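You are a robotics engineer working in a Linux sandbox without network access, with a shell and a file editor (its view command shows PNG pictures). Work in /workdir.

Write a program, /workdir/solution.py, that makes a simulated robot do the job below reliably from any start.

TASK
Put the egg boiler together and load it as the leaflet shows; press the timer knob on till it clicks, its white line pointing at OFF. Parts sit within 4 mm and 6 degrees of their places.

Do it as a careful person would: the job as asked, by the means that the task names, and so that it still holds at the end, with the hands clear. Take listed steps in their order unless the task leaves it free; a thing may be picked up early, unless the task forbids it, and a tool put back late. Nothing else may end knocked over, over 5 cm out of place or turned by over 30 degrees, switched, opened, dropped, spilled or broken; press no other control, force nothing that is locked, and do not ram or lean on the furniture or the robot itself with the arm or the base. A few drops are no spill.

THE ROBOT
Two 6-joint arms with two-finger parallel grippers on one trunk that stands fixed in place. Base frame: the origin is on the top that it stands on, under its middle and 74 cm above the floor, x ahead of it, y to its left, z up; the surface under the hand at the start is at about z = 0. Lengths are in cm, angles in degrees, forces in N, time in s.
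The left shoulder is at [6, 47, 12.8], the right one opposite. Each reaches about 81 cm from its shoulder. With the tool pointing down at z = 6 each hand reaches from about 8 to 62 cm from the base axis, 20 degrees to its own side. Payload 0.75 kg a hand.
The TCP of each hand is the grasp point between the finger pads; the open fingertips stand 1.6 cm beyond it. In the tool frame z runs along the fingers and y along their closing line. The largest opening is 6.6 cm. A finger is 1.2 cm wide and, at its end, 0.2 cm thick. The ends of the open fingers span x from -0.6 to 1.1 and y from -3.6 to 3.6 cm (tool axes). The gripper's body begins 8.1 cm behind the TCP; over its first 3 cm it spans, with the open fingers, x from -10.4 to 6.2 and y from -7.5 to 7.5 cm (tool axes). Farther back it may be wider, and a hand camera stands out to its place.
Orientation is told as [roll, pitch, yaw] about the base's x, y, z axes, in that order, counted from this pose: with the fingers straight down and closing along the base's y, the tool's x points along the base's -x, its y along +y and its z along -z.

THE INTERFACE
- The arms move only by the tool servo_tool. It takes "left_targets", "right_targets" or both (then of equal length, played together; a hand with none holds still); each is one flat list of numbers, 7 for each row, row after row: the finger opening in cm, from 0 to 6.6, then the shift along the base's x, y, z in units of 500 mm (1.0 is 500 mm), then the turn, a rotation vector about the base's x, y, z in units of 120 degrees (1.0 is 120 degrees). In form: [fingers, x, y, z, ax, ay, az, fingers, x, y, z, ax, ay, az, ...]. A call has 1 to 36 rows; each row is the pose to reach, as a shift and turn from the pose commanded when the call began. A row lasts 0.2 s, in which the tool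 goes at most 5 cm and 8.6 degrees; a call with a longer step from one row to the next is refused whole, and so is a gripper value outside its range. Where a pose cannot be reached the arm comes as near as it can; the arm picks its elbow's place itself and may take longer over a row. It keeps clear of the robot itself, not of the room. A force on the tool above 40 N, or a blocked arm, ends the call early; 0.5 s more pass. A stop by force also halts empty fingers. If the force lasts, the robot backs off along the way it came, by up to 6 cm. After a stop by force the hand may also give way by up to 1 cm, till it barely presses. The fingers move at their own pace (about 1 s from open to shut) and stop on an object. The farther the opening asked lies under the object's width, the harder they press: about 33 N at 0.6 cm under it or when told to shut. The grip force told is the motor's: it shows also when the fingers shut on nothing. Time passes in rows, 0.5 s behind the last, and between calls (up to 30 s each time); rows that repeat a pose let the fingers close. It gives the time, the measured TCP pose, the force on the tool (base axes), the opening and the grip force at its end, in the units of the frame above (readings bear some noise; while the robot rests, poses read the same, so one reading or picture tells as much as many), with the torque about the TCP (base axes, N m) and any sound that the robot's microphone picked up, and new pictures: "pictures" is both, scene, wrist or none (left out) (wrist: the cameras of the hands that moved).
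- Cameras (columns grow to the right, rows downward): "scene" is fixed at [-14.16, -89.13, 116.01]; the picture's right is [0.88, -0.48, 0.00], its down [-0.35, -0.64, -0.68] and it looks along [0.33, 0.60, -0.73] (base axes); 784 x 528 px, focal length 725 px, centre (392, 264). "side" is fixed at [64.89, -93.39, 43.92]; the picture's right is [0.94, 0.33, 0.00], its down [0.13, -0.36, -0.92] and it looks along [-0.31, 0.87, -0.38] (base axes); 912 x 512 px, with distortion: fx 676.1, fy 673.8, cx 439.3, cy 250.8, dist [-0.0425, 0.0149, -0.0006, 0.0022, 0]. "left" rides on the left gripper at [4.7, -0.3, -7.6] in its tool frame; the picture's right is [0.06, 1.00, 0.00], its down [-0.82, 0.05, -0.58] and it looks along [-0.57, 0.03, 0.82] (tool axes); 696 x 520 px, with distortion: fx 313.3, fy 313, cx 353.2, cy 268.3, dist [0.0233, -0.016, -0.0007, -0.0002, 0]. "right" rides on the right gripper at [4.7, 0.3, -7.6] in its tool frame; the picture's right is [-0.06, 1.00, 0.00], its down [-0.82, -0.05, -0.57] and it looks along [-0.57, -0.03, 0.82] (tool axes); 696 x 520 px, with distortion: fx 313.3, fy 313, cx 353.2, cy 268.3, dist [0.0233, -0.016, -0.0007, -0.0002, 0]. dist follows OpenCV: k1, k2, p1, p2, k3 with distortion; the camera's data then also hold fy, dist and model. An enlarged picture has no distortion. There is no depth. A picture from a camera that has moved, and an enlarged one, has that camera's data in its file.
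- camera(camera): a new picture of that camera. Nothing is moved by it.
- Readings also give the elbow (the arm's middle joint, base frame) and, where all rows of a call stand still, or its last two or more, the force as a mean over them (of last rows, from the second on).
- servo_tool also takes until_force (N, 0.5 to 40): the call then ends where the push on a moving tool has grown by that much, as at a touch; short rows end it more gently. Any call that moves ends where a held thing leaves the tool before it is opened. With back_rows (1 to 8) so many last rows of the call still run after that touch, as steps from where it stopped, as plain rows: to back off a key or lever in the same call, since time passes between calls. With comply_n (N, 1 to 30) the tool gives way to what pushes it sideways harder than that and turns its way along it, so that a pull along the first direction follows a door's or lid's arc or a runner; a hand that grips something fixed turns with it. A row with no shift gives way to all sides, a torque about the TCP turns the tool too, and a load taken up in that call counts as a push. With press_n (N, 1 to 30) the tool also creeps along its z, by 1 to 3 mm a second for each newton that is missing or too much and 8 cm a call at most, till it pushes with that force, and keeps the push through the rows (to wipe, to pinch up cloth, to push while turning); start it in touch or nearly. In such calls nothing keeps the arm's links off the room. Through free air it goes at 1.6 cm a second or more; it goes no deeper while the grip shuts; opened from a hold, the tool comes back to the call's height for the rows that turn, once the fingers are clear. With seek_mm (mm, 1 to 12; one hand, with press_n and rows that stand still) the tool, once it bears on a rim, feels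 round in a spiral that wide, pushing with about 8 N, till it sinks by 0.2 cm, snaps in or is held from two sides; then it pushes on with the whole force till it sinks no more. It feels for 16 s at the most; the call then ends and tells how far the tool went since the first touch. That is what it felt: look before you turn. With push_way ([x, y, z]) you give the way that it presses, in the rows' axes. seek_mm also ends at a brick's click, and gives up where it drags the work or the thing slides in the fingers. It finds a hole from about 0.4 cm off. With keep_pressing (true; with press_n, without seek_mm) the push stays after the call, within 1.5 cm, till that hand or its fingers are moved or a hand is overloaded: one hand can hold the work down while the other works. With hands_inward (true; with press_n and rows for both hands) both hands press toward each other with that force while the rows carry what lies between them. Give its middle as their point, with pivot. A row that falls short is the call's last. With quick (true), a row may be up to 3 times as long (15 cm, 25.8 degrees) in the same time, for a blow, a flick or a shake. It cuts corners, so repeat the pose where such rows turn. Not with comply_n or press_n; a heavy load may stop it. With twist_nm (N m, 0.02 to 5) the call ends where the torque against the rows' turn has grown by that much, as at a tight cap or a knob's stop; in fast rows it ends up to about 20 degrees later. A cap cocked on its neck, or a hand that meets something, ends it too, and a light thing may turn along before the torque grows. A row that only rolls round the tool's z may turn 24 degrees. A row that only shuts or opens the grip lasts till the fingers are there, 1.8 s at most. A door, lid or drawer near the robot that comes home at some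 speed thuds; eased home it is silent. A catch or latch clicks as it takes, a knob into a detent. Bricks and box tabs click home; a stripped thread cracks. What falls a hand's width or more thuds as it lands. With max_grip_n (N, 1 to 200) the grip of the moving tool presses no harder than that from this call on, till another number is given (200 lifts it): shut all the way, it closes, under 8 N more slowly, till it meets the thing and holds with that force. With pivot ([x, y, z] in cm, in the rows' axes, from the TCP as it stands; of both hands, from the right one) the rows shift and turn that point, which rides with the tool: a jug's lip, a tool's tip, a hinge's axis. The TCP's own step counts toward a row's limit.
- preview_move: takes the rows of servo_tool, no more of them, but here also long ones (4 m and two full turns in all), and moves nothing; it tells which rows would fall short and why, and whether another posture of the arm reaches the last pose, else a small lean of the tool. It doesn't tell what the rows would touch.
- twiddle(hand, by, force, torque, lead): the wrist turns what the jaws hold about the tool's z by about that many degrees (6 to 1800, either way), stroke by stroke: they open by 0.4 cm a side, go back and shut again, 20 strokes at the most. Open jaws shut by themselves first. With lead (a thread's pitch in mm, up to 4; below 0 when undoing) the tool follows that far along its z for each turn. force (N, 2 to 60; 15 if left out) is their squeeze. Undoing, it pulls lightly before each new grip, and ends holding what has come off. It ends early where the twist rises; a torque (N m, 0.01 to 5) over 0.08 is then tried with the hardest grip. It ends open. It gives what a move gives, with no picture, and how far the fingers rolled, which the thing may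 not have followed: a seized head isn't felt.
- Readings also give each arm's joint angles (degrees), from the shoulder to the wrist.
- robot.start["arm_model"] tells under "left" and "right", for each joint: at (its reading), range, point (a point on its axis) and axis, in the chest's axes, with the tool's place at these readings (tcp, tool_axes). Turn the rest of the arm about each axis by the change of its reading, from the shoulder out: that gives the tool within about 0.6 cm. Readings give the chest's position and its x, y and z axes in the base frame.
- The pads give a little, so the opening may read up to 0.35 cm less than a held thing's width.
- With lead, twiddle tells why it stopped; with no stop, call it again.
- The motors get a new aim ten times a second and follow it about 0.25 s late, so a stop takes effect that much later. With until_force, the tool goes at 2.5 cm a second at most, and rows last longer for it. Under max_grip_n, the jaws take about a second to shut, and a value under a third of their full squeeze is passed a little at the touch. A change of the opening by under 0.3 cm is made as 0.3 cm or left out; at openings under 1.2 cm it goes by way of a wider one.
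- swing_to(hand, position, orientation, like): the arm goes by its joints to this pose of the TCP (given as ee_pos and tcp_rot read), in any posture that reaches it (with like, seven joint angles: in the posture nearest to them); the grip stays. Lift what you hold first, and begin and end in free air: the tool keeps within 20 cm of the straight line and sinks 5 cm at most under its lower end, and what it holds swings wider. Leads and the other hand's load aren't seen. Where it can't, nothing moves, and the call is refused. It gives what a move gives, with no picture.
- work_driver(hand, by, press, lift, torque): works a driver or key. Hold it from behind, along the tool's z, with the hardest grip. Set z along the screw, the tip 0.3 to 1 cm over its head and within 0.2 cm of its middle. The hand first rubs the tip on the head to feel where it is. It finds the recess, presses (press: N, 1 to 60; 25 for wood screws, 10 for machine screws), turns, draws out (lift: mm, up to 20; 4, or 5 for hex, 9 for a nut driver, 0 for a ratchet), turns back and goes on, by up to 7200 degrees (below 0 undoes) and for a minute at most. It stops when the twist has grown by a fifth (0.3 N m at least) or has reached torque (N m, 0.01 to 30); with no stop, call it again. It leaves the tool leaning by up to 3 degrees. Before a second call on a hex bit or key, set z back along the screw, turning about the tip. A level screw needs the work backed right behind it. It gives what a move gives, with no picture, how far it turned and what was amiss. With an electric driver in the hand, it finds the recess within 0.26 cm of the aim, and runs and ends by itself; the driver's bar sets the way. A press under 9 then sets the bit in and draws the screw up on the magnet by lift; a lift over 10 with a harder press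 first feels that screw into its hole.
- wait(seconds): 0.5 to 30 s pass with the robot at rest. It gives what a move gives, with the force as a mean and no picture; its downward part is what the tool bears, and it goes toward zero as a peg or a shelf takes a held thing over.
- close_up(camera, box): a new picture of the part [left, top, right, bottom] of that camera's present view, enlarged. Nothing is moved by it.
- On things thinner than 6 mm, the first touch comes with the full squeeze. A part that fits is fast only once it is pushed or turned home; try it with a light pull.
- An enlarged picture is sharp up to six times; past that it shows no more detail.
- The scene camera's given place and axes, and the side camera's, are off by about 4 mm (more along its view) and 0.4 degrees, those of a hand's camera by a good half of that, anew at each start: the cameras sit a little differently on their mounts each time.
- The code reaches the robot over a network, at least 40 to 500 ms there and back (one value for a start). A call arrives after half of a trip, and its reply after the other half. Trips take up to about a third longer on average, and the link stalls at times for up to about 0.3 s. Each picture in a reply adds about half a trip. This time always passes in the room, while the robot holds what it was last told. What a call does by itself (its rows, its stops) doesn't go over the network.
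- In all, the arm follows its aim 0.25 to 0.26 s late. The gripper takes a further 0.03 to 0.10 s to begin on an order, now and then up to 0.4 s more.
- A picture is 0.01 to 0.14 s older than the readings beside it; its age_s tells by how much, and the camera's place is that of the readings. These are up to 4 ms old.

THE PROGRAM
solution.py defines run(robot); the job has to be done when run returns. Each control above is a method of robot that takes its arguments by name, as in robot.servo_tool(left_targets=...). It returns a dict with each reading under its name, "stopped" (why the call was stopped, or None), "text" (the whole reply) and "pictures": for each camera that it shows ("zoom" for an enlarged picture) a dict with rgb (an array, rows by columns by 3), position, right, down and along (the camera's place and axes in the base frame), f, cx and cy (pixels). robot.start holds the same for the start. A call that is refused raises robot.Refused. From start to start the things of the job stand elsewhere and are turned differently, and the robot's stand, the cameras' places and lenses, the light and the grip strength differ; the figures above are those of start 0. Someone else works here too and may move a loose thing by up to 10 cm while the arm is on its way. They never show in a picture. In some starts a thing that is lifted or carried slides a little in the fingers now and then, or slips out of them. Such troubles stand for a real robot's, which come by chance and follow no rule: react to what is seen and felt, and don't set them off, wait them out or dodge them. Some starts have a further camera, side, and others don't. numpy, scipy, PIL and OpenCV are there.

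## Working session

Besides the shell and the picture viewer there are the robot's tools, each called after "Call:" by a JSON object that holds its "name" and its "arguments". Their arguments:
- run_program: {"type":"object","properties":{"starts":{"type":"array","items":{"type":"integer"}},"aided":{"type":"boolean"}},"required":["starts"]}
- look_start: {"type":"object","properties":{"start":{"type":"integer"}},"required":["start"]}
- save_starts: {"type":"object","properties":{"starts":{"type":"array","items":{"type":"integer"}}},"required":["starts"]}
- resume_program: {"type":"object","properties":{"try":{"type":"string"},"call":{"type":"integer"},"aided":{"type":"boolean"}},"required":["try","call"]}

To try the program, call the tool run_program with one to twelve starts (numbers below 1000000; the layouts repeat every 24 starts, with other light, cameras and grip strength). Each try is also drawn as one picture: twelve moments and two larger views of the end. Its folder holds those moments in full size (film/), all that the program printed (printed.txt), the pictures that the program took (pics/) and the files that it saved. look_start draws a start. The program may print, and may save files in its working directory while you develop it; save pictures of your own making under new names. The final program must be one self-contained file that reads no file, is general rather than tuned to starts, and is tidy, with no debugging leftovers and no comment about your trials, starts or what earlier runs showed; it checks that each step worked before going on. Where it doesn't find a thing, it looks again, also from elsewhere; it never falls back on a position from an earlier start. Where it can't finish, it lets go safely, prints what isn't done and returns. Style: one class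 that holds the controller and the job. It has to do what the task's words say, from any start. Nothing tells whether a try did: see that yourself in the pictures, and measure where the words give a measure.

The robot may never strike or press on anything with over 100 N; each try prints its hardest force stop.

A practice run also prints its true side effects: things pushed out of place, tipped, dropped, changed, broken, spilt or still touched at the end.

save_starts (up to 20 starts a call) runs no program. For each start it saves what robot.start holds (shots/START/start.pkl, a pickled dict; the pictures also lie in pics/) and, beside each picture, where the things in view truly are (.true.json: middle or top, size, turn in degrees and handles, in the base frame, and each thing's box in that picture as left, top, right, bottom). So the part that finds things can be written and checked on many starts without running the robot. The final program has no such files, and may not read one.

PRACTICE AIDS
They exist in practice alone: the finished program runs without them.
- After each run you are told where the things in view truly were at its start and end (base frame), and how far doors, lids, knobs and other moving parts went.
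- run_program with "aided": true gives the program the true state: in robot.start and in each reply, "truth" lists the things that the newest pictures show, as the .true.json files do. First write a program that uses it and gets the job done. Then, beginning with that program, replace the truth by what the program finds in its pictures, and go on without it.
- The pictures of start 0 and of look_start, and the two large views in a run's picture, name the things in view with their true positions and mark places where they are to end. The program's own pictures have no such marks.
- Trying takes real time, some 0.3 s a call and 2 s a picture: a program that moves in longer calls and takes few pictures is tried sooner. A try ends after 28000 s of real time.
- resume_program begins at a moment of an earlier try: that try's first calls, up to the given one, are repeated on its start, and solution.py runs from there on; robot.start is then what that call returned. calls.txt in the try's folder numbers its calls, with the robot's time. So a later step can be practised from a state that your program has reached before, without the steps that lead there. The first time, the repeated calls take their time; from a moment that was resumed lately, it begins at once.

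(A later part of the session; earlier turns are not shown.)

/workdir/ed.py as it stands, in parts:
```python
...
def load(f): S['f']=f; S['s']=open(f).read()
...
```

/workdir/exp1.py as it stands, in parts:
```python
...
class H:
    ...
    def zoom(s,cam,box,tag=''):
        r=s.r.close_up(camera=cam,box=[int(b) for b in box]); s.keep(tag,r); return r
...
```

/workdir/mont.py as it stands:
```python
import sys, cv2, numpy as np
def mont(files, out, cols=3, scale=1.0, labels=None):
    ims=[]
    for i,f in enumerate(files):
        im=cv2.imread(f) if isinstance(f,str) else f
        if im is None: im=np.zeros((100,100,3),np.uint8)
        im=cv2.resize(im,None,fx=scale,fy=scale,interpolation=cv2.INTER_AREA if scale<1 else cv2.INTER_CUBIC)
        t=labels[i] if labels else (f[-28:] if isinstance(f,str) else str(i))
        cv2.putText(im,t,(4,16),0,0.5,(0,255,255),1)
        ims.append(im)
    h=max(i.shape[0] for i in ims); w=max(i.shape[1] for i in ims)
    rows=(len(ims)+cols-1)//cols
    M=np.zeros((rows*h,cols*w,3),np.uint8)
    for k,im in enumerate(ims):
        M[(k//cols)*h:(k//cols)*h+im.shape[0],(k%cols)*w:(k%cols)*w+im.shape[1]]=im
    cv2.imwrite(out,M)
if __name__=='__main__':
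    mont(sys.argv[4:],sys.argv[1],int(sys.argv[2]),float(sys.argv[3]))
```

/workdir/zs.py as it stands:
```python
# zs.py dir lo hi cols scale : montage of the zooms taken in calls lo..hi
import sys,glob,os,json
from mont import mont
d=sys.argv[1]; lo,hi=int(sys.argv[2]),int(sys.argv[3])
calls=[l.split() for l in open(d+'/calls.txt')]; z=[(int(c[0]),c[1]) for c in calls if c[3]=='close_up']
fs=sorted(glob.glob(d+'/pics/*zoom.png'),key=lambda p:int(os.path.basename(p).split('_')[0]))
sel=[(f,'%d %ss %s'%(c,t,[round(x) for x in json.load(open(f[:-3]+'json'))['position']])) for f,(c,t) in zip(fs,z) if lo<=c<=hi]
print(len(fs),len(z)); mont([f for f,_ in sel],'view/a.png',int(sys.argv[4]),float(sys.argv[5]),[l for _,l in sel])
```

```bash
cd /workdir; python3 - <<'E'
import glob,os,json
d='runs/041_start160'
calls=[l.split() for l in open(d+'/calls.txt')]; z=[(int(c[0]),c[1]) for c in calls if c[3]=='close_up']
fs=sorted(glob.glob(d+'/pics/*zoom.png'),key=lambda p:int(os.path.basename(p).split('_')[0]))
for f,(c,t) in zip(fs,z):
    j=json.load(open(f[:-3]+'json'))
    if j['f']<330 and c>50: print(c,t,j['position'],j['f'])
E
```

```text
135 243.1 [35.11, 2.03, 18.71] 319.8
139 248.0 [34.9, 2.13, 16.92] 305.6
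161 292.3 [35.95, -1.05, 15.28] 305.6
164 296.1 [35.86, -0.71, 13.72] 305.6
172 305.4 [36.25, -0.86, 12.14] 305.6
349 605.8 [35.66, -0.6, 22.26] 305.6
352 608.9 [35.54, -0.36, 20.16] 305.6
358 615.5 [35.58, -0.4, 18.98] 305.6
368 637.1 [37.72, 20.98, 34.16] 305.6
413 707.4 [35.63, -0.6, 22.36] 305.6
416 710.5 [35.6, -0.42, 20.66] 305.6
423 718.6 [35.83, -0.35, 18.65] 305.6
```

```bash
cd /workdir; python3 zs.py runs/041_start160 325 400 6 0.4; sed -n 345,372p runs/041_start160/calls.txt; sed -n 594,660p runs/042_start160/printed.txt | cut -c1-220
```

```text
195 195
345 596.6 s servo_tool
346 598.6 s servo_tool
347 598.8 s close_up
348 605.5 s servo_tool
349 605.8 s close_up
350 606.3 s close_up
351 608.6 s servo_tool
352 608.9 s close_up
353 609.4 s close_up
354 611.0 s servo_tool
355 612.1 s servo_tool
356 613.3 s servo_tool
357 615.2 s servo_tool
358 615.5 s close_up
359 616.0 s close_up
360 617.5 s servo_tool
361 619.1 s servo_tool
362 621.0 s servo_tool
363 627.1 s servo_tool
364 629.5 s servo_tool
365 631.8 s servo_tool
366 634.0 s servo_tool
367 636.9 s servo_tool
368 637.1 s close_up
369 639.0 s close_up
370 642.3 s servo_tool
371 642.5 s close_up
372 643.3 s close_up
[370 z147] INSTALL cup call 370 clock 610.4
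[370 z147] MOVE cup 2
[370 z147] ROUTE cup 2 left z [ 0.53 -0.19 -0.83] y [0.34 0.94 0.01]  [50.31 10.42  2.14]
[371 z147] travel right [ 25.88 -21.3   31.9 ] q [ 50. -21.  99.   4.  60.  -3.] miss [-0.    0.58 -0.63] 5.7s cpu 0.0
[372 z147] travel left [46.84 11.64  8.97] q [-46.  33.  83.  26.  36. -43.] miss [-0.24 -0.03  0.18] 3.4s cpu 0.0
[373 z148] track left 148 cup 2 True [0.88] err [ 0.28 -0.13 -0.05] tilt 0.3/0
[374 z148] glide (0.25,) [2.35 0.22] left [-0.12  0.17  0.15] [ 0.21  0.2  -0.65] F [-7.8, 8.9, 1.3]
[375 z149] track left 149 cup 2 True [0.88] err [ 0.29 -0.15 -0.04] tilt 0.5/0
[378 z149] glide () [1.69 0.22 0.24 0.08] left [0.03 0.04 0.1 ] [-0.13  0.09  0.31] F [8.7, -8.7, -4.4]
[379 z149] fingers (0, 12) 5.51 9.5
[380 z149] glide (1,) [1.8  0.16] left [0.08 0.07 0.18] [-0.1  -0.27  0.43] F [-1.4, 0.4, -6.8]
[381 z150] track left 150 cup 2 True [0.73] err [ 0.28 -0.13 -0.05] tilt 0.2/1
[381 z150]   in hand: shift [-0.17  0.03 -0.09] turn [-0.09 -0.39 -0.58] | cup 2 in base [-10.86 -15.03   3.69] turn [0.27 0.08]
[382 z150] travel left [38.25 -8.1  18.66] q [-57.  48.  38. -10.  61.  19.] miss [ 0.17 -0.04 -0.09] 6.9s cpu 0.5
[383 z151] track left 151 cup rack True [0.79] err [ 0.13 -0.15 -0.02] tilt 0.3/0 yaw 0.2
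[383 z151] track left 151 cup 2 True [0.75] err [ 0.18 -0.19 -0.05] tilt 0.7/0
[384 z152] track right152 base True [0.78] err [ 0.15 -0.12 -0.03] tilt 0.1/0 yaw -0.2
[384 z152] track right152 cup rack True [0.84] err [ 0.15 -0.15 -0.01] tilt 0.3/0 yaw -0.1
[384 z152] track right152 cup 2 True [0.87] err [ 0.16 -0.13 -0.04] tilt 0.3/0
[384 z152]   in hand: shift [-0.17  0.03 -0.11] turn [ 0.46 -0.43  0.09] | cup 2 in base [ 0.25  4.12 15.7 ] turn [ 0.35 -0.25] TRUE [ 0.25  4.12 17.1 ] tilt 0 yaw -51.0
[385 z152] glide (0.3, 1, 0.6) [0.72] left [-0.    0.06  0.44] [-0.48 -0.05  0.63] F [1.0, -0.7, 3.5]
[386 z153] track left 153 cup rack True [0.75] err [ 0.15 -0.14 -0.01] tilt 0.3/0 yaw -0.1
[386 z153] track left 153 cup 2 True [0.78] err [ 0.19 -0.2  -0.09] tilt 0.3/1
[387 z154] track right154 base True [0.71] err [ 0.15 -0.12 -0.03] tilt 0.1/0 yaw -0.2
[387 z154] track right154 cup 2 True [0.88] err [ 0.13 -0.17  0.01] tilt 0.7/1
[387 z154]   in hand: shift [-0.16  0.03 -0.11] turn [ 0.32 -0.41  0.01] | cup 2 in base [ 0.18  4.14 14.04] turn [-0.05  0.65] TRUE [ 0.15  4.12 15.4 ] tilt 1 yaw -50.0
[390 z154] glide (0.1, 5, 0.6) [0.32 0.38 0.21 0.08] left [ 0.02 -0.04  0.06] [-0.39 -0.21  0.04] F [-1.3, 2.6, -6.8]
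[391 z154] glide (0, 1, 0.6) [0.71] left [-0.09  0.04 -0.39] [0.2 0.3 0. ] F [12.0, -19.0, 2.3]
[392 z155] track left 155 cup 2 True [0.72] err [ 0.13 -0.09 -0.08] tilt 0.3/0
[393 z156] track right156 base True [0.74] err [ 0.15 -0.12 -0.03] tilt 0.1/0 yaw -0.2
[393 z156] track right156 cup 2 True [0.83] err [ 0.11 -0.08 -0.09] tilt 0.1/0
[393 z156]   in hand: shift [-0.15  0.05 -0.12] turn [ 0.46 -0.22 -0.1 ] | cup 2 in base [ 0.09  4.16 12.65] turn [0.04 0.04] TRUE [ 0.05  4.22 14.1 ] tilt 0 yaw -50.0
[394 z156] glide (0.15, 2, 0.6) [0.25 0.07] left [-0.02 -0.05 -0.07] [-0.06  0.06 -0.01] F [12.0, -18.7, 2.4]
[395 z156] fingers (6.6,) 6.6 0.1
[396 z156] glide (1, 2) [3.01 0.21] left [ 0.05 -0.14 -0.24] [-0.    0.08  0.16] F [9.8, -16.2, 2.4]
[397 z156] travel left [33.18  0.8  30.6 ] q [-60.  33.  36.   0.  86.   1.] miss [ 0.17 -0.14 -0.5 ] 2.3s cpu 0.0
[398 z157] track left 157 base True [0.7] err [ 0.15 -0.12 -0.03] tilt 0.1/0 yaw -0.2
[398 z157] track left 157 cup rack True [0.94] err [ 0.13 -0.02 -0.01] tilt 0.3/0 yaw -0.3
[398 z157] track left 157 cup 2 True [0.92] err [ 0.22 -0.18 -0.17] tilt 0.7/0
[399 z158] track right158 base True [0.77] err [ 0.15 -0.12 -0.03] tilt 0.1/0 yaw -0.2
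[399 z158] track right158 cup rack True [0.7] err [ 0.15 -0.03 -0.01] tilt 0.3/0 yaw -0.3
[399 z158] track right158 cup 2 True [0.9] err [ 0.2  -0.09 -0.06] tilt 0.4/0
[399 z158]   placed: cup 2 in base [ 0.11  4.07 12.18] turn [0.39 0.29] misfit 0.33 TRUE [ 0.15  4.12 13.6 ] tilt 0 yaw -50.0
[399 z158] MOVE cup 1
[399 z158] ROUTE cup 1 left z [ 0.22 -0.19 -0.96] y [ 0.64  0.77 -0.  ]  [43.78 16.01  2.07]
[400 z158] travel left [42.46 17.12  9.77] q [-39.  25.  87.  -0.  51.   1.] miss [ 0.    0.08 -0.86] 7.4s cpu 0.0
[401 z159] track left 159 cup 1 True [0.9] err [ 0.29 -0.08 -0.12] tilt 0.0/0
[403 z159] glide (0.25,) [2.72 0.32 0.09] left [-0.07 -0.06  0.  ] [ 0.3  -0.12 -0.39] F [-9.3, 6.3, -0.7]
[404 z160] track left 160 cup 1 True [0.91] err [ 0.29 -0.08 -0.11] tilt 0.3/0
[409 z160] glide () [1.58 0.17 0.31 0.17 0.15] left [ 0.1  -0.01  0.08] [ 0.12 -0.13  0.22] F [-8.2, 5.3, 0.0]
[410 z160] fingers (0, 12) 5.47 9.4
[411 z160] glide (1,) [1.8  0.14] left [-0.13 -0.02 -0.09] [ 0.22 -0.05  0.08] F [-1.1, -0.5, -6.4]
[412 z161] track left 161 cup 1 True [0.89] err [ 0.27 -0.19 -0.01] tilt 0.4/0
[412 z161]   in hand: shift [ 0.01  0.02 -0.04] turn [ 0.04 -0.07 -0.22] | cup 1 in base [ -4.55 -20.4    3.93] turn [ 0.31 -0.4 ]
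[413 z161] travel left [38.79 -0.25 18.92] q [-55.  47.  35.  -2.  82.   8.] miss [-0.16  0.41 -0.17] 5.3s cpu 0.1
[414 z162] track left 162 base True [0.63] err [ 0.16 -0.12 -0.03] tilt 0.1/0 yaw -0.2
[414 z162] track left 162 cup rack True [0.95] err [ 0.1  -0.03 -0.01] tilt 0.3/0 yaw -0.2
[414 z162] track left 162 cup 1 True [0.79] err [ 0.16 -0.14  0.01] tilt 0.4/0
[415 z163] track right163 base True [0.76] err [ 0.16 -0.12 -0.03] tilt 0.1/0 yaw -0.1
[415 z163] track right163 cup rack True [0.56, 0.63] err [ 0.14 -0.04 -0.01] tilt 0.4/0 yaw -0.4
[415 z163] track right163 cup 1 True [0.87] err [ 0.2  -0.14  0.02] tilt 0.6/0
[415 z163]   in hand: shift [ 0.01  0.02 -0.03] turn [-0.1  -0.36 -0.18] | cup 1 in base [-0.19 -3.67 15.85] turn [ 0.12 -0.6 ] TRUE [-0.17 -3.7  17.2 ] tilt 0 yaw -20.0
[416 z163] glide (0.3, 1, 0.6) [0.92] left [ 0.07 -0.05  1.29] [-0.85 -0.58  0.02] F [13.2, -17.9, 4.5]
[417 z164] track left 164 base True [0.7] err [ 0.15 -0.12 -0.03] tilt 0.1/0 yaw -0.1
[417 z164] track left 164 cup 1 True [0.87] err [ 0.2  -0.12 -0.  ] tilt 1.3/2
[418 z165] track right165 base True [0.78] err [ 0.15 -0.12 -0.03] tilt 0.1/0 yaw -0.1
[418 z165] track right165 cup rack True [0.46, 0.46] err [ 0.31  0.14 -0.01] tilt 0.5/0 yaw -1.0
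```

View /workdir/view/a.png

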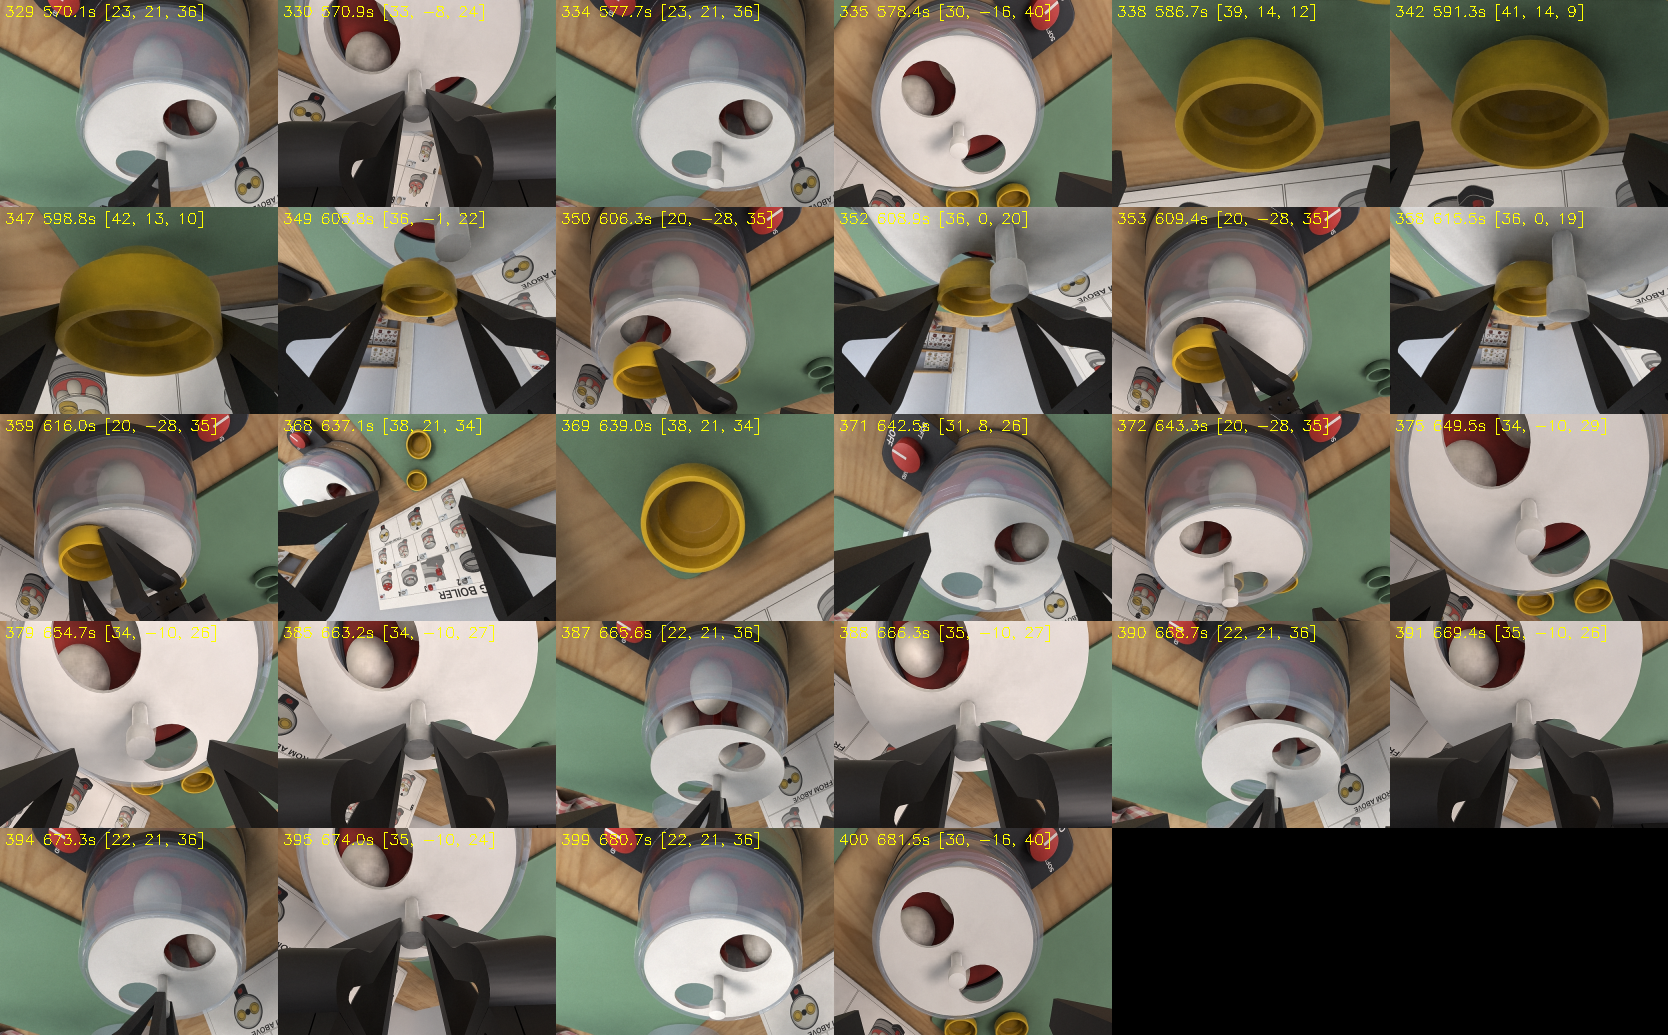

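```bash
cd /workdir; cmp solution.py sol_041.py && cmp solution.py core.py && echo same
```

```text
same
```

Call:
{"name": "run_program", "arguments": {"starts": [167,168,170,171,172,173,174,175,176,177,178,179]}}

```text
start 167: the program ran to its end; ended at 1077 s after 575 calls; force stops 0; side effects: none; picture: runs/043_start167/film.png
truly, at the start (base frame, cm): egg boiler base middle [38.6, 1.2, 3.9], turned 92.0 degrees; water dish middle [27.5, -38.0, 1.6], turned -90.0 degrees; red egg rack middle [29.3, 19.5, 3.4], turned -90.0 degrees; white egg middle [19.0, 37.2, 2.9], turned 107.0 degrees; white egg middle [31.9, 40.4, 4.3], turned -90.0 degrees; white egg middle [15.1, 15.3, 2.9], turned 40.0 degrees; white egg middle [38.8, 29.0, 2.9], turned -88.0 degrees; steam ring middle [56.2, 33.9, 4.0], turned 178.0 degrees; white cup rack middle [26.8, -19.6, 3.1], turned 92.0 degrees; poaching cup middle [43.5, 21.0, 2.2], turned -90.0 degrees; poaching cup middle [50.0, 15.5, 2.2], turned -90.0 degrees; boiler lid middle [54.9, -36.9, 4.9], turned 52.0 degrees; timer knob middle [50.0, -11.8, 1.7], turned 118.0 degrees; green drying board middle [37.5, 28.0, 1.2], turned -90.0 degrees; green drying board middle [37.5, -28.0, 0.4], turned -90.0 degrees; egg boiler leaflet middle [66.5, -1.6, 13.3], turned -88.0 degrees
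truly, at the end (base frame, cm): egg boiler base middle [37.8, 1.8, 3.9], turned 96.0 degrees; water dish middle [35.3, 1.6, 4.8], turned -93.0 degrees; red egg rack middle [35.2, 1.4, 9.6], turned -85.0 degrees; white egg middle [31.9, 4.2, 9.2], turned 90.0 degrees; white egg middle [38.1, 4.7, 9.2], turned -154.0 degrees; white egg middle [32.4, -2.0, 9.2], turned -89.0 degrees; white egg middle [38.6, -1.5, 9.2], turned -43.0 degrees; steam ring middle [35.3, 1.5, 10.4], turned 113.0 degrees; white cup rack middle [35.4, 1.4, 15.3], turned 96.0 degrees; poaching cup middle [34.9, 5.5, 13.6], turned -105.0 degrees; poaching cup middle [35.7, -2.6, 13.6], turned -121.0 degrees; boiler lid middle [35.4, 1.4, 17.2], turned 100.0 degrees; timer knob middle [46.0, 2.6, 3.9], turned 97.0 degrees; red napkin middle [30.8, -57.2, 2.1], its own corners [[31.3, -55.2, 0.1], [40.4, -59.6, 0.2], [37.1, -49.0, 0.1], [20.7, -53.4, 0.1]], 33% lying open; green drying board middle [37.5, 28.0, 1.2], turned -90.0 degrees; green drying board middle [37.5, -28.0, 0.4], turned -90.0 degrees
Trying again: the knob cannot be brought to its place.
The egg boiler is put together and loaded.

start 168: the program ran to its end; ended at 901 s after 519 calls; force stops 0; side effects: none; picture: runs/043_start168/film.png
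truly, at the start (base frame, cm): egg boiler base middle [37.0, 0.0, 3.9], turned -90.0 degrees; water dish middle [26.2, -39.7, 1.6], turned 11.0 degrees; red egg rack middle [29.3, 19.5, 3.4], turned -90.0 degrees; white egg middle [19.3, 47.0, 2.1], turned -174.0 degrees; white egg middle [31.9, 40.4, 4.3], turned -90.0 degrees; white egg middle [17.3, 30.6, 2.2], turned 89.0 degrees; white egg middle [31.9, 33.6, 4.3], turned -90.0 degrees; steam ring middle [50.9, 42.9, 4.0], turned -137.0 degrees; white cup rack middle [27.4, -19.5, 3.1], turned -90.0 degrees; poaching cup middle [43.5, 21.0, 2.2], turned -90.0 degrees; poaching cup middle [45.2, 13.2, 2.2], turned 102.0 degrees; boiler lid middle [50.6, -36.0, 5.0], turned 55.0 degrees; timer knob middle [40.7, -12.2, 1.7], turned -37.0 degrees; green drying board middle [37.5, 28.0, 1.2], turned -90.0 degrees; green drying board middle [35.7, -27.7, 0.4], turned -90.0 degrees; egg boiler leaflet middle [66.6, -1.6, 13.3], turned -90.0 degrees
truly, at the end (base frame, cm): egg boiler base middle [36.9, -0.1, 3.9], turned -89.0 degrees; water dish middle [39.5, -0.1, 4.8], turned 91.0 degrees; red egg rack middle [39.4, 0.1, 9.6], turned -89.0 degrees; white egg middle [36.4, -3.1, 9.2], turned 88.0 degrees; white egg middle [36.2, 3.1, 9.2], turned -128.0 degrees; white egg middle [42.6, -3.0, 9.2], turned 168.0 degrees; white egg middle [42.4, 3.2, 9.1], turned 31.0 degrees; steam ring middle [39.5, 0.0, 10.4], turned -165.0 degrees; white cup rack middle [39.6, -0.1, 15.3], turned -89.0 degrees; poaching cup middle [39.6, 4.0, 13.6], turned -117.0 degrees; poaching cup middle [39.6, -4.2, 13.6], turned 83.0 degrees; boiler lid middle [39.5, -0.1, 17.2], turned 86.0 degrees; timer knob middle [28.7, -0.2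, 3.9], turned -94.0 degrees; red napkin middle [30.8, -57.2, 2.1], its own corners [[31.3, -55.2, 0.1], [40.4, -59.6, 0.2], [37.1, -49.0, 0.1], [20.7, -53.4, 0.1]], 33% lying open; green drying board middle [37.5, 28.0, 1.2], turned -90.0 degrees; green drying board middle [35.7, -27.7, 0.4], turned -90.0 degrees
The egg boiler is put together and loaded.

start 170: the program ran to its end; ended at 809 s after 453 calls; force stops 0; side effects: none; picture: runs/043_start170/film.png
truly, at the start (base frame, cm): egg boiler base middle [38.2, -0.1, 3.9], turned -86.0 degrees; water dish middle [25.1, -37.8, 1.6], turned -94.0 degrees; red egg rack middle [29.3, 19.5, 3.4], turned -90.0 degrees; white egg middle [16.5, 28.8, 2.2], turned 78.0 degrees; white egg middle [31.9, 40.4, 4.3], turned -90.0 degrees; white egg middle [17.8, 22.6, 2.9], turned -64.0 degrees; white egg middle [31.9, 33.6, 4.3], turned -90.0 degrees; steam ring middle [52.6, 35.2, 4.2], turned -91.0 degrees; white cup rack middle [28.3, -19.8, 3.1], turned -94.0 degrees; poaching cup middle [43.5, 21.0, 2.2], turned -90.0 degrees; poaching cup middle [50.0, 15.5, 2.2], turned -90.0 degrees; boiler lid middle [49.8, -37.5, 5.0], turned 176.0 degrees; timer knob middle [39.0, -21.9, 1.7], turned -44.0 degrees; green drying board middle [37.5, 28.0, 1.2], turned -90.0 degrees; green drying board middle [35.8, -28.6, 0.4], turned -94.0 degrees; egg boiler leaflet middle [67.5, 0.6, 13.3], turned -91.0 degrees
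truly, at the end (base frame, cm): egg boiler base middle [38.2, -0.1, 3.9], turned -86.0 degrees; water dish middle [40.8, 0.1, 4.8], turned -122.0 degrees; red egg rack middle [40.7, 0.0, 9.6], turned -87.0 degrees; white egg middle [44.0, -2.9, 9.2], turned 22.0 degrees; white egg middle [37.4, 2.9, 9.2], turned -126.0 degrees; white egg middle [37.8, -3.2, 9.2], turned 94.0 degrees; white egg middle [43.6, 3.3, 9.1], turned -117.0 degrees; steam ring middle [40.8, 0.0, 10.4], turned -86.0 degrees; white cup rack middle [40.7, 0.0, 15.3], turned -87.0 degrees; poaching cup middle [40.5, 4.1, 13.6], turned -115.0 degrees; poaching cup middle [40.9, -4.0, 13.6], turned -109.0 degrees; boiler lid middle [40.9, 0.0, 17.2], turned -160.0 degrees; timer knob middle [30.0, -0.7, 3.9], turned -85.0 degrees; red napkin middle [30.8, -57.1, 2.1], its own corners [[31.3, -55.2, 0.1], [40.4, -59.5, 0.2], [37.2, -49.0, 0.1], [20.7, -53.4, 0.1]], 33% lying open; green drying board middle [35.8, -28.6, 0.4], turned -94.0 degrees; green drying board middle [37.5, 28.0, 1.2], turned -90.0 degrees
The egg boiler is put together and loaded.

start 171: the program ran to its end; ended at 866 s after 445 calls; force stops 0; side effects: none; picture: runs/043_start171/film.png
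truly, at the start (base frame, cm): egg boiler base middle [37.0, 0.0, 3.9], turned -90.0 degrees; water dish middle [25.4, -40.3, 1.6], turned 2.0 degrees; red egg rack middle [28.5, 19.3, 3.4], turned -92.0 degrees; white egg middle [16.8, 35.2, 2.2], turned -90.0 degrees; white egg middle [31.8, 40.1, 4.3], turned -92.0 degrees; white egg middle [24.8, 33.5, 4.3], turned -92.0 degrees; white egg middle [31.6, 33.3, 4.3], turned -92.0 degrees; steam ring middle [48.9, 39.0, 4.1], turned 15.0 degrees; white cup rack middle [27.5, -20.4, 3.1], turned -88.0 degrees; poaching cup middle [42.8, 20.3, 2.2], turned -92.0 degrees; poaching cup middle [49.1, 14.6, 2.2], turned -92.0 degrees; boiler lid middle [43.8, -35.5, 5.0], turned -88.0 degrees; timer knob middle [39.1, -17.6, 1.7], turned 68.0 degrees; green drying board middle [37.0, 27.5, 1.2], turned -92.0 degrees; green drying board middle [36.0, -28.3, 0.4], turned -88.0 degrees; egg boiler leaflet middle [66.5, 5.2, 13.3], turned -90.0 degrees
truly, at the end (base frame, cm): egg boiler base middle [37.0, 0.0, 3.9], turned -90.0 degrees; water dish middle [39.5, 0.1, 4.8], turned 93.0 degrees; red egg rack middle [39.7, 0.0, 9.6], turned -90.0 degrees; white egg middle [42.8, -3.1, 9.1], turned 180.0 degrees; white egg middle [36.5, 3.1, 9.2], turned -91.0 degrees; white egg middle [42.8, 3.1, 9.1], turned -150.0 degrees; white egg middle [36.6, -3.1, 9.2], turned 109.0 degrees; steam ring middle [39.6, 0.0, 10.4], turned -24.0 degrees; white cup rack middle [39.6, 0.0, 15.3], turned -90.0 degrees; poaching cup middle [39.6, 4.1, 13.6], turned -121.0 degrees; poaching cup middle [39.6, -4.1, 13.6], turned -122.0 degrees; boiler lid middle [39.6, -0.1, 17.2], turned -66.0 degrees; timer knob middle [28.7, 0.0, 3.9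], turned -89.0 degrees; red napkin middle [30.8, -57.1, 2.1], its own corners [[31.3, -55.2, 0.1], [40.4, -59.5, 0.2], [37.2, -49.0, 0.1], [20.7, -53.4, 0.1]], 33% lying open; green drying board middle [36.0, -28.3, 0.4], turned -88.0 degrees; green drying board middle [37.0, 27.5, 1.2], turned -92.0 degrees
The egg boiler is put together and loaded.

start 172: the program ran to its end; ended at 885 s after 486 calls; force stops 0; side effects: none; picture: runs/043_start172/film.png
truly, at the start (base frame, cm): egg boiler base middle [35.1, -0.9, 3.9], turned -89.0 degrees; water dish middle [25.1, -38.0, 1.6], turned -13.0 degrees; red egg rack middle [28.9, 19.0, 3.4], turned -91.0 degrees; white egg middle [25.0, 40.0, 4.3], turned -91.0 degrees; white egg middle [31.8, 39.9, 4.3], turned -91.0 degrees; white egg middle [16.3, 33.8, 2.3], turned -22.0 degrees; white egg middle [31.7, 33.1, 4.3], turned -91.0 degrees; steam ring middle [50.4, 37.9, 4.1], turned -18.0 degrees; white cup rack middle [28.8, -19.8, 3.1], turned -89.0 degrees; poaching cup middle [43.1, 20.3, 2.2], turned -91.0 degrees; poaching cup middle [49.5, 14.7, 2.2], turned -91.0 degrees; boiler lid middle [52.5, -38.9, 4.8], turned -174.0 degrees; timer knob middle [52.3, -17.9, 1.7], turned -176.0 degrees; green drying board middle [37.2, 27.4, 1.2], turned -91.0 degrees; green drying board middle [37.0, -27.9, 0.4], turned -89.0 degrees; egg boiler leaflet middle [66.7, -4.5, 13.3], turned -88.0 degrees
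truly, at the end (base frame, cm): egg boiler base middle [35.1, -0.9, 3.9], turned -89.0 degrees; water dish middle [37.7, -0.9, 4.8], turned -14.0 degrees; red egg rack middle [37.6, -0.9, 9.6], turned -88.0 degrees; white egg middle [34.4, 2.1, 9.2], turned -123.0 degrees; white egg middle [40.6, 2.3, 9.2], turned -139.0 degrees; white egg middle [40.9, -3.9, 9.1], turned -117.0 degrees; white egg middle [34.7, -4.1, 9.1], turned 122.0 degrees; steam ring middle [37.7, -0.8, 10.4], turned -47.0 degrees; white cup rack middle [37.7, -0.7, 15.3], turned -88.0 degrees; poaching cup middle [37.5, 3.3, 13.6], turned -120.0 degrees; poaching cup middle [37.9, -4.8, 13.6], turned -170.0 degrees; boiler lid middle [37.8, -0.8, 17.2], turned -123.0 degrees; timer knob middle [26.9, -1.0, 3.9], turned -87.0 degrees; red napkin middle [30.8, -57.2, 2.1], its own corners [[31.3, -55.2, 0.1], [40.4, -59.6, 0.2], [37.1, -49.0, 0.1], [20.7, -53.4, 0.1]], 33% lying open; green drying board middle [37.2, 27.4, 1.2], turned -91.0 degrees; green drying board middle [37.0, -27.9, 0.4], turned -89.0 degrees
Trying again: the right arm was stopped: stopped in row 19 (right hand): the held thing left the tool; the commanded pose is now the measured one.
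Trying again: the left arm was stopped: stopped in row 1 (left hand): the held thing left the tool; the commanded pose is now the measured one.
The egg boiler is put together and loaded.

start 173: the program ran to its end; ended at 800 s after 468 calls; force stops 0; side effects: none; picture: runs/043_start173/film.png
truly, at the start (base frame, cm): egg boiler base middle [36.4, 0.0, 3.9], turned -93.0 degrees; water dish middle [25.8, -38.4, 1.6], turned -88.0 degrees; red egg rack middle [29.3, 19.5, 3.4], turned -90.0 degrees; white egg middle [16.1, 37.2, 2.2], turned -89.0 degrees; white egg middle [31.9, 40.4, 4.3], turned -90.0 degrees; white egg middle [16.5, 29.7, 2.9], turned 33.0 degrees; white egg middle [31.9, 33.6, 4.3], turned -90.0 degrees; steam ring middle [50.4, 41.4, 4.0], turned -142.0 degrees; white cup rack middle [26.8, -20.1, 3.1], turned -88.0 degrees; poaching cup middle [43.5, 21.0, 2.2], turned -90.0 degrees; poaching cup middle [50.0, 15.5, 2.2], turned -90.0 degrees; boiler lid middle [50.5, -42.3, 4.7], turned 118.0 degrees; timer knob middle [37.6, -17.1, 1.7], turned -13.0 degrees; green drying board middle [37.5, 28.0, 1.2], turned -90.0 degrees; green drying board middle [35.4, -28.0, 0.4], turned -88.0 degrees; egg boiler leaflet middle [66.1, 4.6, 13.3], turned -92.0 degrees
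truly, at the end (base frame, cm): egg boiler base middle [36.4, 0.0, 3.9], turned -93.0 degrees; water dish middle [38.8, -0.2, 4.8], turned -101.0 degrees; red egg rack middle [38.8, 0.0, 9.6], turned -93.0 degrees; white egg middle [41.8, -3.3, 9.2], turned 58.0 degrees; white egg middle [35.9, 3.3, 9.1], turned 177.0 degrees; white egg middle [42.1, 3.0, 9.2], turned -11.0 degrees; white egg middle [35.6, -2.9, 9.2], turned -170.0 degrees; steam ring middle [38.9, -0.2, 10.4], turned -174.0 degrees; white cup rack middle [38.9, -0.2, 15.3], turned -93.0 degrees; poaching cup middle [39.1, 3.9, 13.6], turned -113.0 degrees; poaching cup middle [38.6, -4.3, 13.6], turned -134.0 degrees; boiler lid middle [39.0, -0.1, 17.2], turned 174.0 degrees; timer knob middle [28.1, 0.4, 3.9], turned -90.0 degrees; red napkin middle [30.8, -57.1, 2.1], its own corners [[31.3, -55.2, 0.1], [40.4, -59.5, 0.2], [37.2, -49.0, 0.1], [20.7, -53.4, 0.1]], 33% lying open; green drying board middle [35.4, -28.0, 0.4], turned -88.0 degrees; green drying board middle [37.5, 28.0, 1.2], turned -90.0 degrees
The egg boiler is put together and loaded.

start 174: the program ran to its end; ended at 709 s after 405 calls; force stops 0; side effects: none; picture: runs/043_start174/film.png
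truly, at the start (base frame, cm): egg boiler base middle [39.2, 4.6, 3.9], turned -87.0 degrees; water dish middle [26.5, -32.4, 1.6], turned -90.0 degrees; red egg rack middle [29.3, 24.5, 3.4], turned -90.0 degrees; white egg middle [17.2, 34.3, 2.2], turned 55.0 degrees; white egg middle [31.9, 45.4, 4.3], turned -90.0 degrees; white egg middle [17.3, 24.5, 2.9], turned -172.0 degrees; white egg middle [31.9, 38.6, 4.3], turned -90.0 degrees; steam ring middle [52.2, 46.9, 3.9], turned -63.0 degrees; white cup rack middle [28.5, -14.3, 3.1], turned -90.0 degrees; poaching cup middle [41.9, 26.5, 2.2], turned 114.0 degrees; poaching cup middle [50.0, 20.5, 2.2], turned -90.0 degrees; boiler lid middle [52.2, -35.6, 4.8], turned 52.0 degrees; timer knob middle [47.0, -15.4, 1.7], turned 105.0 degrees; red napkin middle [30.8, -52.2, 2.1], its own corners [[31.3, -50.2, 0.1], [40.4, -54.6, 0.2], [37.1, -44.0, 0.1], [20.7, -48.4, 0.1]], 33% lying open; green drying board middle [36.6, -22.5, 0.4], turned -90.0 degrees; green drying board middle [37.5, 33.0, 1.2], turned -90.0 degrees
truly, at the end (base frame, cm): egg boiler base middle [39.2, 4.6, 3.9], turned -87.0 degrees; water dish middle [41.8, 4.8, 4.8], turned -26.0 degrees; red egg rack middle [41.8, 4.9, 9.6], turned -87.0 degrees; white egg middle [45.1, 1.9, 9.2], turned 112.0 degrees; white egg middle [38.5, 7.8, 9.2], turned -179.0 degrees; white egg middle [38.9, 1.6, 9.2], turned -104.0 degrees; white egg middle [44.7, 8.1, 9.2], turned -127.0 degrees; steam ring middle [41.8, 4.8, 10.4], turned -90.0 degrees; white cup rack middle [41.9, 4.9, 15.3], turned -87.0 degrees; poaching cup middle [41.7, 9.0, 13.6], turned 68.0 degrees; poaching cup middle [42.1, 0.8, 13.6], turned -126.0 degrees; boiler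 lid middle [41.8, 4.7, 17.2], turned 125.0 degrees; timer knob middle [31.0, 4.2, 3.9], turned -86.0 degrees; red napkin middle [30.8, -52.2, 2.1], its own corners [[31.3, -50.2, 0.1], [40.4, -54.6, 0.2], [37.1, -44.0, 0.1], [20.7, -48.4, 0.1]], 33% lying open; green drying board middle [37.5, 33.0, 1.2], turned -90.0 degrees; green drying board middle [36.6, -22.5, 0.4], turned -90.0 degrees
The egg boiler is put together and loaded.

start 175: the program ran to its end; ended at 799 s after 495 calls; force stops 0; side effects: none; picture: runs/043_start175/film.png
truly, at the start (base frame, cm): egg boiler base middle [40.3, 5.0, 3.9], turned -87.0 degrees; water dish middle [27.4, -31.3, 1.6], turned 17.0 degrees; red egg rack middle [29.3, 24.5, 3.4], turned -90.0 degrees; white egg middle [25.1, 45.4, 4.3], turned -90.0 degrees; white egg middle [31.9, 45.4, 4.3], turned -90.0 degrees; white egg middle [25.1, 38.6, 4.3], turned -90.0 degrees; white egg middle [31.9, 38.6, 4.3], turned -90.0 degrees; steam ring middle [55.2, 41.6, 4.1], turned 35.0 degrees; white cup rack middle [27.1, -14.7, 3.1], turned -88.0 degrees; poaching cup middle [43.5, 26.0, 2.2], turned -90.0 degrees; poaching cup middle [50.4, 22.9, 2.2], turned 92.0 degrees; boiler lid middle [43.3, -30.0, 5.0], turned -88.0 degrees; timer knob middle [40.0, -9.5, 1.7], turned -63.0 degrees; green drying board middle [35.6, -22.7, 0.4], turned -88.0 degrees; green drying board middle [37.5, 33.0, 1.2], turned -90.0 degrees; egg boiler leaflet middle [66.5, -3.0, 13.3], turned -88.0 degrees
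truly, at the end (base frame, cm): egg boiler base middle [40.3, 5.0, 3.9], turned -87.0 degrees; water dish middle [42.8, 5.1, 4.8], turned 70.0 degrees; red egg rack middle [43.0, 5.0, 9.6], turned -86.0 degrees; white egg middle [39.7, 7.9, 9.2], turned -72.0 degrees; white egg middle [45.9, 8.3, 9.1], turned -176.0 degrees; white egg middle [40.1, 1.7, 9.2], turned -35.0 degrees; white egg middle [46.3, 2.2, 9.1], turned -176.0 degrees; steam ring middle [42.8, 5.1, 10.4], turned 19.0 degrees; white cup rack middle [42.7, 5.1, 15.3], turned -87.0 degrees; poaching cup middle [42.5, 9.2, 13.6], turned -140.0 degrees; poaching cup middle [42.9, 1.1, 13.6], turned 57.0 degrees; boiler lid middle [42.9, 5.0, 17.2], turned -24.0 degrees; timer knob middle [32.1, 4.5, 3.9], turned -87.0 degrees; red napkin middle [30.8, -52.1, 2.1], its own corners [[31.3, -50.2, 0.1], [40.4, -54.5, 0.2], [37.2, -44.0, 0.1], [20.7, -48.4, 0.1]], 33% lying open; green drying board middle [37.5, 33.0, 1.2], turned -90.0 degrees; green drying board middle [35.6, -22.7, 0.4], turned -88.0 degrees
Trying again: the egg 4 does not go in.
The egg boiler is put together and loaded.

start 176: the program ran to its end; ended at 933 s after 533 calls; force stops 0; side effects: none; picture: runs/043_start176/film.png
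truly, at the start (base frame, cm): egg boiler base middle [39.7, -1.3, 3.9], turned -89.0 degrees; water dish middle [24.8, -37.5, 1.6], turned 67.0 degrees; red egg rack middle [29.3, 18.3, 3.4], turned -91.0 degrees; white egg middle [18.1, 38.8, 2.1], turned -88.0 degrees; white egg middle [32.1, 39.2, 4.3], turned -91.0 degrees; white egg middle [22.3, 29.7, 3.7], turned 23.0 degrees; white egg middle [32.0, 32.4, 4.3], turned -91.0 degrees; steam ring middle [50.3, 41.6, 4.0], turned -22.0 degrees; white cup rack middle [29.3, -19.8, 3.1], turned -90.0 degrees; poaching cup middle [43.5, 19.7, 2.2], turned -91.0 degrees; poaching cup middle [50.0, 14.1, 2.2], turned -91.0 degrees; boiler lid middle [45.0, -35.5, 5.0], turned -90.0 degrees; timer knob middle [49.2, -17.3, 1.7], turned 77.0 degrees; green drying board middle [37.6, 26.7, 1.2], turned -91.0 degrees; green drying board middle [37.5, -28.0, 0.4], turned -90.0 degrees; egg boiler leaflet middle [67.3, -1.0, 13.3], turned -89.0 degrees
truly, at the end (base frame, cm): egg boiler base middle [39.6, -1.3, 3.9], turned -88.0 degrees; water dish middle [42.3, -1.3, 4.8], turned 48.0 degrees; red egg rack middle [42.2, -1.3, 9.6], turned -179.0 degrees; white egg middle [45.4, -4.4, 9.2], turned -174.0 degrees; white egg middle [39.1, 1.7, 9.2], turned -142.0 degrees; white egg middle [45.3, 1.8, 9.2], turned -5.0 degrees; white egg middle [39.2, -4.5, 9.2], turned 111.0 degrees; steam ring middle [42.2, -1.2, 10.4], turned -99.0 degrees; white cup rack middle [42.2, -1.2, 15.3], turned -88.0 degrees; poaching cup middle [42.0, 2.9, 13.6], turned -99.0 degrees; poaching cup middle [42.2, -5.3, 13.6], turned -102.0 degrees; boiler lid middle [42.2, -1.3, 17.2], turned -69.0 degrees; timer knob middle [31.4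, -1.6, 3.9], turned -87.0 degrees; red napkin middle [30.8, -57.2, 2.1], its own corners [[31.3, -55.2, 0.1], [40.4, -59.6, 0.2], [37.1, -49.0, 0.1], [20.7, -53.4, 0.1]], 33% lying open; green drying board middle [37.5, -28.0, 0.4], turned -90.0 degrees; green drying board middle [37.6, 26.7, 1.2], turned -91.0 degrees
Trying again: the left arm was stopped: stopped in row 6 (left hand): the held thing left the tool; the commanded pose is now the measured one.
Trying again: the left arm was stopped: stopped in row 4 (left hand): the held thing left the tool; the commanded pose is now the measured one.
Trying again: the ring is not seen in the fingers.
The egg boiler is put together and loaded.

start 177: the program ran to its end; ended at 876 s after 491 calls; force stops 0; side effects: none; picture: runs/043_start177/film.png
truly, at the start (base frame, cm): egg boiler base middle [37.4, -5.0, 3.9], turned -93.0 degrees; water dish middle [25.4, -43.0, 1.6], turned -88.0 degrees; red egg rack middle [29.3, 14.5, 3.4], turned -90.0 degrees; white egg middle [16.7, 32.4, 2.9], turned 3.0 degrees; white egg middle [33.2, 43.8, 2.2], turned 172.0 degrees; white egg middle [25.1, 28.6, 4.3], turned -90.0 degrees; white egg middle [31.9, 28.6, 4.3], turned -90.0 degrees; steam ring middle [49.9, 29.8, 4.2], turned 3.0 degrees; white cup rack middle [26.6, -24.8, 3.1], turned -88.0 degrees; poaching cup middle [40.9, 10.5, 2.2], turned 91.0 degrees; poaching cup middle [50.0, 10.5, 2.2], turned -90.0 degrees; boiler lid middle [44.9, -37.9, 5.0], turned 173.0 degrees; timer knob middle [40.0, -22.2, 1.7], turned -4.0 degrees; green drying board middle [37.5, 23.0, 1.2], turned -90.0 degrees; green drying board middle [35.0, -32.7, 0.4], turned -88.0 degrees; egg boiler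 leaflet middle [66.9, -7.2, 13.3], turned -88.0 degrees
truly, at the end (base frame, cm): egg boiler base middle [37.4, -4.9, 3.9], turned -94.0 degrees; water dish middle [39.8, -5.0, 4.8], turned -53.0 degrees; red egg rack middle [40.0, -5.1, 9.6], turned -94.0 degrees; white egg middle [37.1, -1.8, 9.2], turned -171.0 degrees; white egg middle [42.9, -8.4, 9.2], turned -17.0 degrees; white egg middle [43.3, -2.2, 9.2], turned 27.0 degrees; white egg middle [36.7, -8.0, 9.1], turned 146.0 degrees; steam ring middle [39.9, -5.0, 10.4], turned -53.0 degrees; white cup rack middle [40.0, -5.0, 15.3], turned -94.0 degrees; poaching cup middle [39.6, -9.0, 13.6], turned 95.0 degrees; poaching cup middle [40.2, -0.9, 13.6], turned -114.0 degrees; boiler lid middle [39.9, -5.1, 17.2], turned -150.0 degrees; timer knob middle [29.1, -4.3, 3.9], turned -95.0 degrees; green drying board middle [35.0, -32.7, 0.4], turned -88.0 degrees; red napkin middle [30.8, -62.1, 2.1], its own corners [[31.3, -60.2, 0.1], [40.4, -64.5, 0.2], [37.2, -54.0, 0.1], [20.7, -58.4, 0.1]], 33% lying open; green drying board middle [37.5, 23.0, 1.2], turned -90.0 degrees
Trying again: the right arm was stopped: stopped in row 6 (right hand): the held thing left the tool; the commanded pose is now the measured one.
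The egg boiler is put together and loaded.

start 178: the program ran to its end; ended at 820 s after 476 calls; force stops 0; side effects: none; picture: runs/043_start178/film.png
truly, at the start (base frame, cm): egg boiler base middle [38.9, -1.9, 3.9], turned -91.0 degrees; water dish middle [26.5, -38.5, 1.6], turned -90.0 degrees; red egg rack middle [29.1, 19.6, 3.4], turned -91.0 degrees; white egg middle [18.8, 44.6, 2.0], turned -110.0 degrees; white egg middle [34.2, 48.4, 2.2], turned -154.0 degrees; white egg middle [25.1, 33.7, 4.3], turned -91.0 degrees; white egg middle [31.9, 33.6, 4.3], turned -91.0 degrees; steam ring middle [50.9, 43.7, 3.9], turned 77.0 degrees; white cup rack middle [28.4, -20.3, 3.1], turned -90.0 degrees; poaching cup middle [43.3, 20.9, 2.2], turned -91.0 degrees; poaching cup middle [49.8, 15.3, 2.2], turned -91.0 degrees; boiler lid middle [53.6, -34.9, 5.0], turned 100.0 degrees; timer knob middle [39.9, -15.5, 1.7], turned -107.0 degrees; red napkin middle [30.8, -57.2, 2.1], its own corners [[31.3, -55.2, 0.1], [40.4, -59.6, 0.2], [37.1, -49.0, 0.1], [20.7, -53.4, 0.1]], 33% lying open; green drying board middle [37.4, 28.0, 1.2], turned -91.0 degrees; green drying board middle [36.6, -28.5, 0.4], turned -90.0 degrees
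truly, at the end (base frame, cm): egg boiler base middle [38.7, -2.0, 3.9], turned -90.0 degrees; water dish middle [41.3, -2.0, 4.8], turned -110.0 degrees; red egg rack middle [41.2, -2.1, 9.6], turned -89.0 degrees; white egg middle [38.1, -5.2, 9.1], turned 61.0 degrees; white egg middle [44.3, -5.1, 9.2], turned 139.0 degrees; white egg middle [38.0, 1.0, 9.2], turned -101.0 degrees; white egg middle [44.2, 1.1, 9.2], turned -29.0 degrees; steam ring middle [41.3, -2.0, 10.4], turned 38.0 degrees; white cup rack middle [41.3, -2.1, 15.3], turned -90.0 degrees; poaching cup middle [41.3, 1.9, 13.6], turned -119.0 degrees; poaching cup middle [41.3, -6.1, 13.6], turned -102.0 degrees; boiler lid middle [41.3, -2.1, 17.2], turned 122.0 degrees; timer knob middle [30.5, -2.0, 3.9], turned -88.0 degrees; red napkin middle [30.8, -57.2, 2.1], its own corners [[31.3, -55.2, 0.1], [40.4, -59.6, 0.2], [37.1, -49.0, 0.1], [20.7, -53.4, 0.1]], 33% lying open; green drying board middle [37.4, 28.0, 1.2], turned -91.0 degrees; green drying board middle [36.6, -28.5, 0.4], turned -90.0 degrees
The egg boiler is put together and loaded.

start 179: the program ran to its end; ended at 865 s after 451 calls; force stops 0; side effects: none; picture: runs/043_start179/film.png
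truly, at the start (base frame, cm): egg boiler base middle [37.0, 0.0, 3.9], turned -90.0 degrees; water dish middle [29.2, -34.6, 1.6], turned 110.0 degrees; red egg rack middle [29.2, 19.6, 3.4], turned -89.0 degrees; white egg middle [24.5, 40.4, 4.3], turned -89.0 degrees; white egg middle [32.1, 50.0, 2.2], turned 4.0 degrees; white egg middle [18.6, 32.3, 2.9], turned -134.0 degrees; white egg middle [31.5, 33.7, 4.3], turned -89.0 degrees; steam ring middle [51.5, 39.9, 4.0], turned -102.0 degrees; white cup rack middle [26.8, -17.8, 3.1], turned 5.0 degrees; poaching cup middle [43.3, 21.4, 2.2], turned -89.0 degrees; poaching cup middle [46.2, 13.9, 2.2], turned -95.0 degrees; boiler lid middle [52.4, -41.5, 4.8], turned -31.0 degrees; timer knob middle [49.4, -21.7, 1.7], turned 111.0 degrees; green drying board middle [37.2, 28.2, 1.2], turned -89.0 degrees; green drying board middle [37.5, -28.0, 0.4], turned -90.0 degrees; egg boiler leaflet middle [66.3, 1.8, 13.3], turned -88.0 degrees
truly, at the end (base frame, cm): egg boiler base middle [37.0, 0.0, 3.9], turned -90.0 degrees; water dish middle [39.5, 0.0, 4.8], turned -170.0 degrees; red egg rack middle [39.6, 0.1, 9.6], turned -90.0 degrees; white egg middle [36.5, 3.2, 9.1], turned -119.0 degrees; white egg middle [42.7, -2.9, 9.2], turned -161.0 degrees; white egg middle [42.7, 3.2, 9.2], turned 58.0 degrees; white egg middle [36.5, -3.0, 9.2], turned -55.0 degrees; steam ring middle [39.5, -0.1, 10.4], turned -122.0 degrees; white cup rack middle [39.6, 0.0, 15.3], turned 90.0 degrees; poaching cup middle [39.5, 4.1, 13.6], turned -107.0 degrees; poaching cup middle [39.7, -4.1, 13.6], turned -114.0 degrees; boiler lid middle [39.6, 0.0, 17.2], turned 15.0 degrees; timer knob middle [28.7, 0.0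, 3.9], turned -89.0 degrees; red napkin middle [30.8, -57.1, 2.1], its own corners [[31.3, -55.2, 0.1], [40.4, -59.5, 0.2], [37.2, -49.0, 0.1], [20.7, -53.4, 0.1]], 33% lying open; green drying board middle [37.5, -28.0, 0.4], turned -90.0 degrees; green drying board middle [37.2, 28.2, 1.2], turned -89.0 degrees
Trying again: the right arm was stopped: stopped in row 6 (right hand): the held thing left the tool; the commanded pose is now the measured one.
Trying again: the left arm was stopped: stopped in row 8 (left hand): the held thing left the tool; the commanded pose is now the measured one.
The egg boiler is put together and loaded.
```

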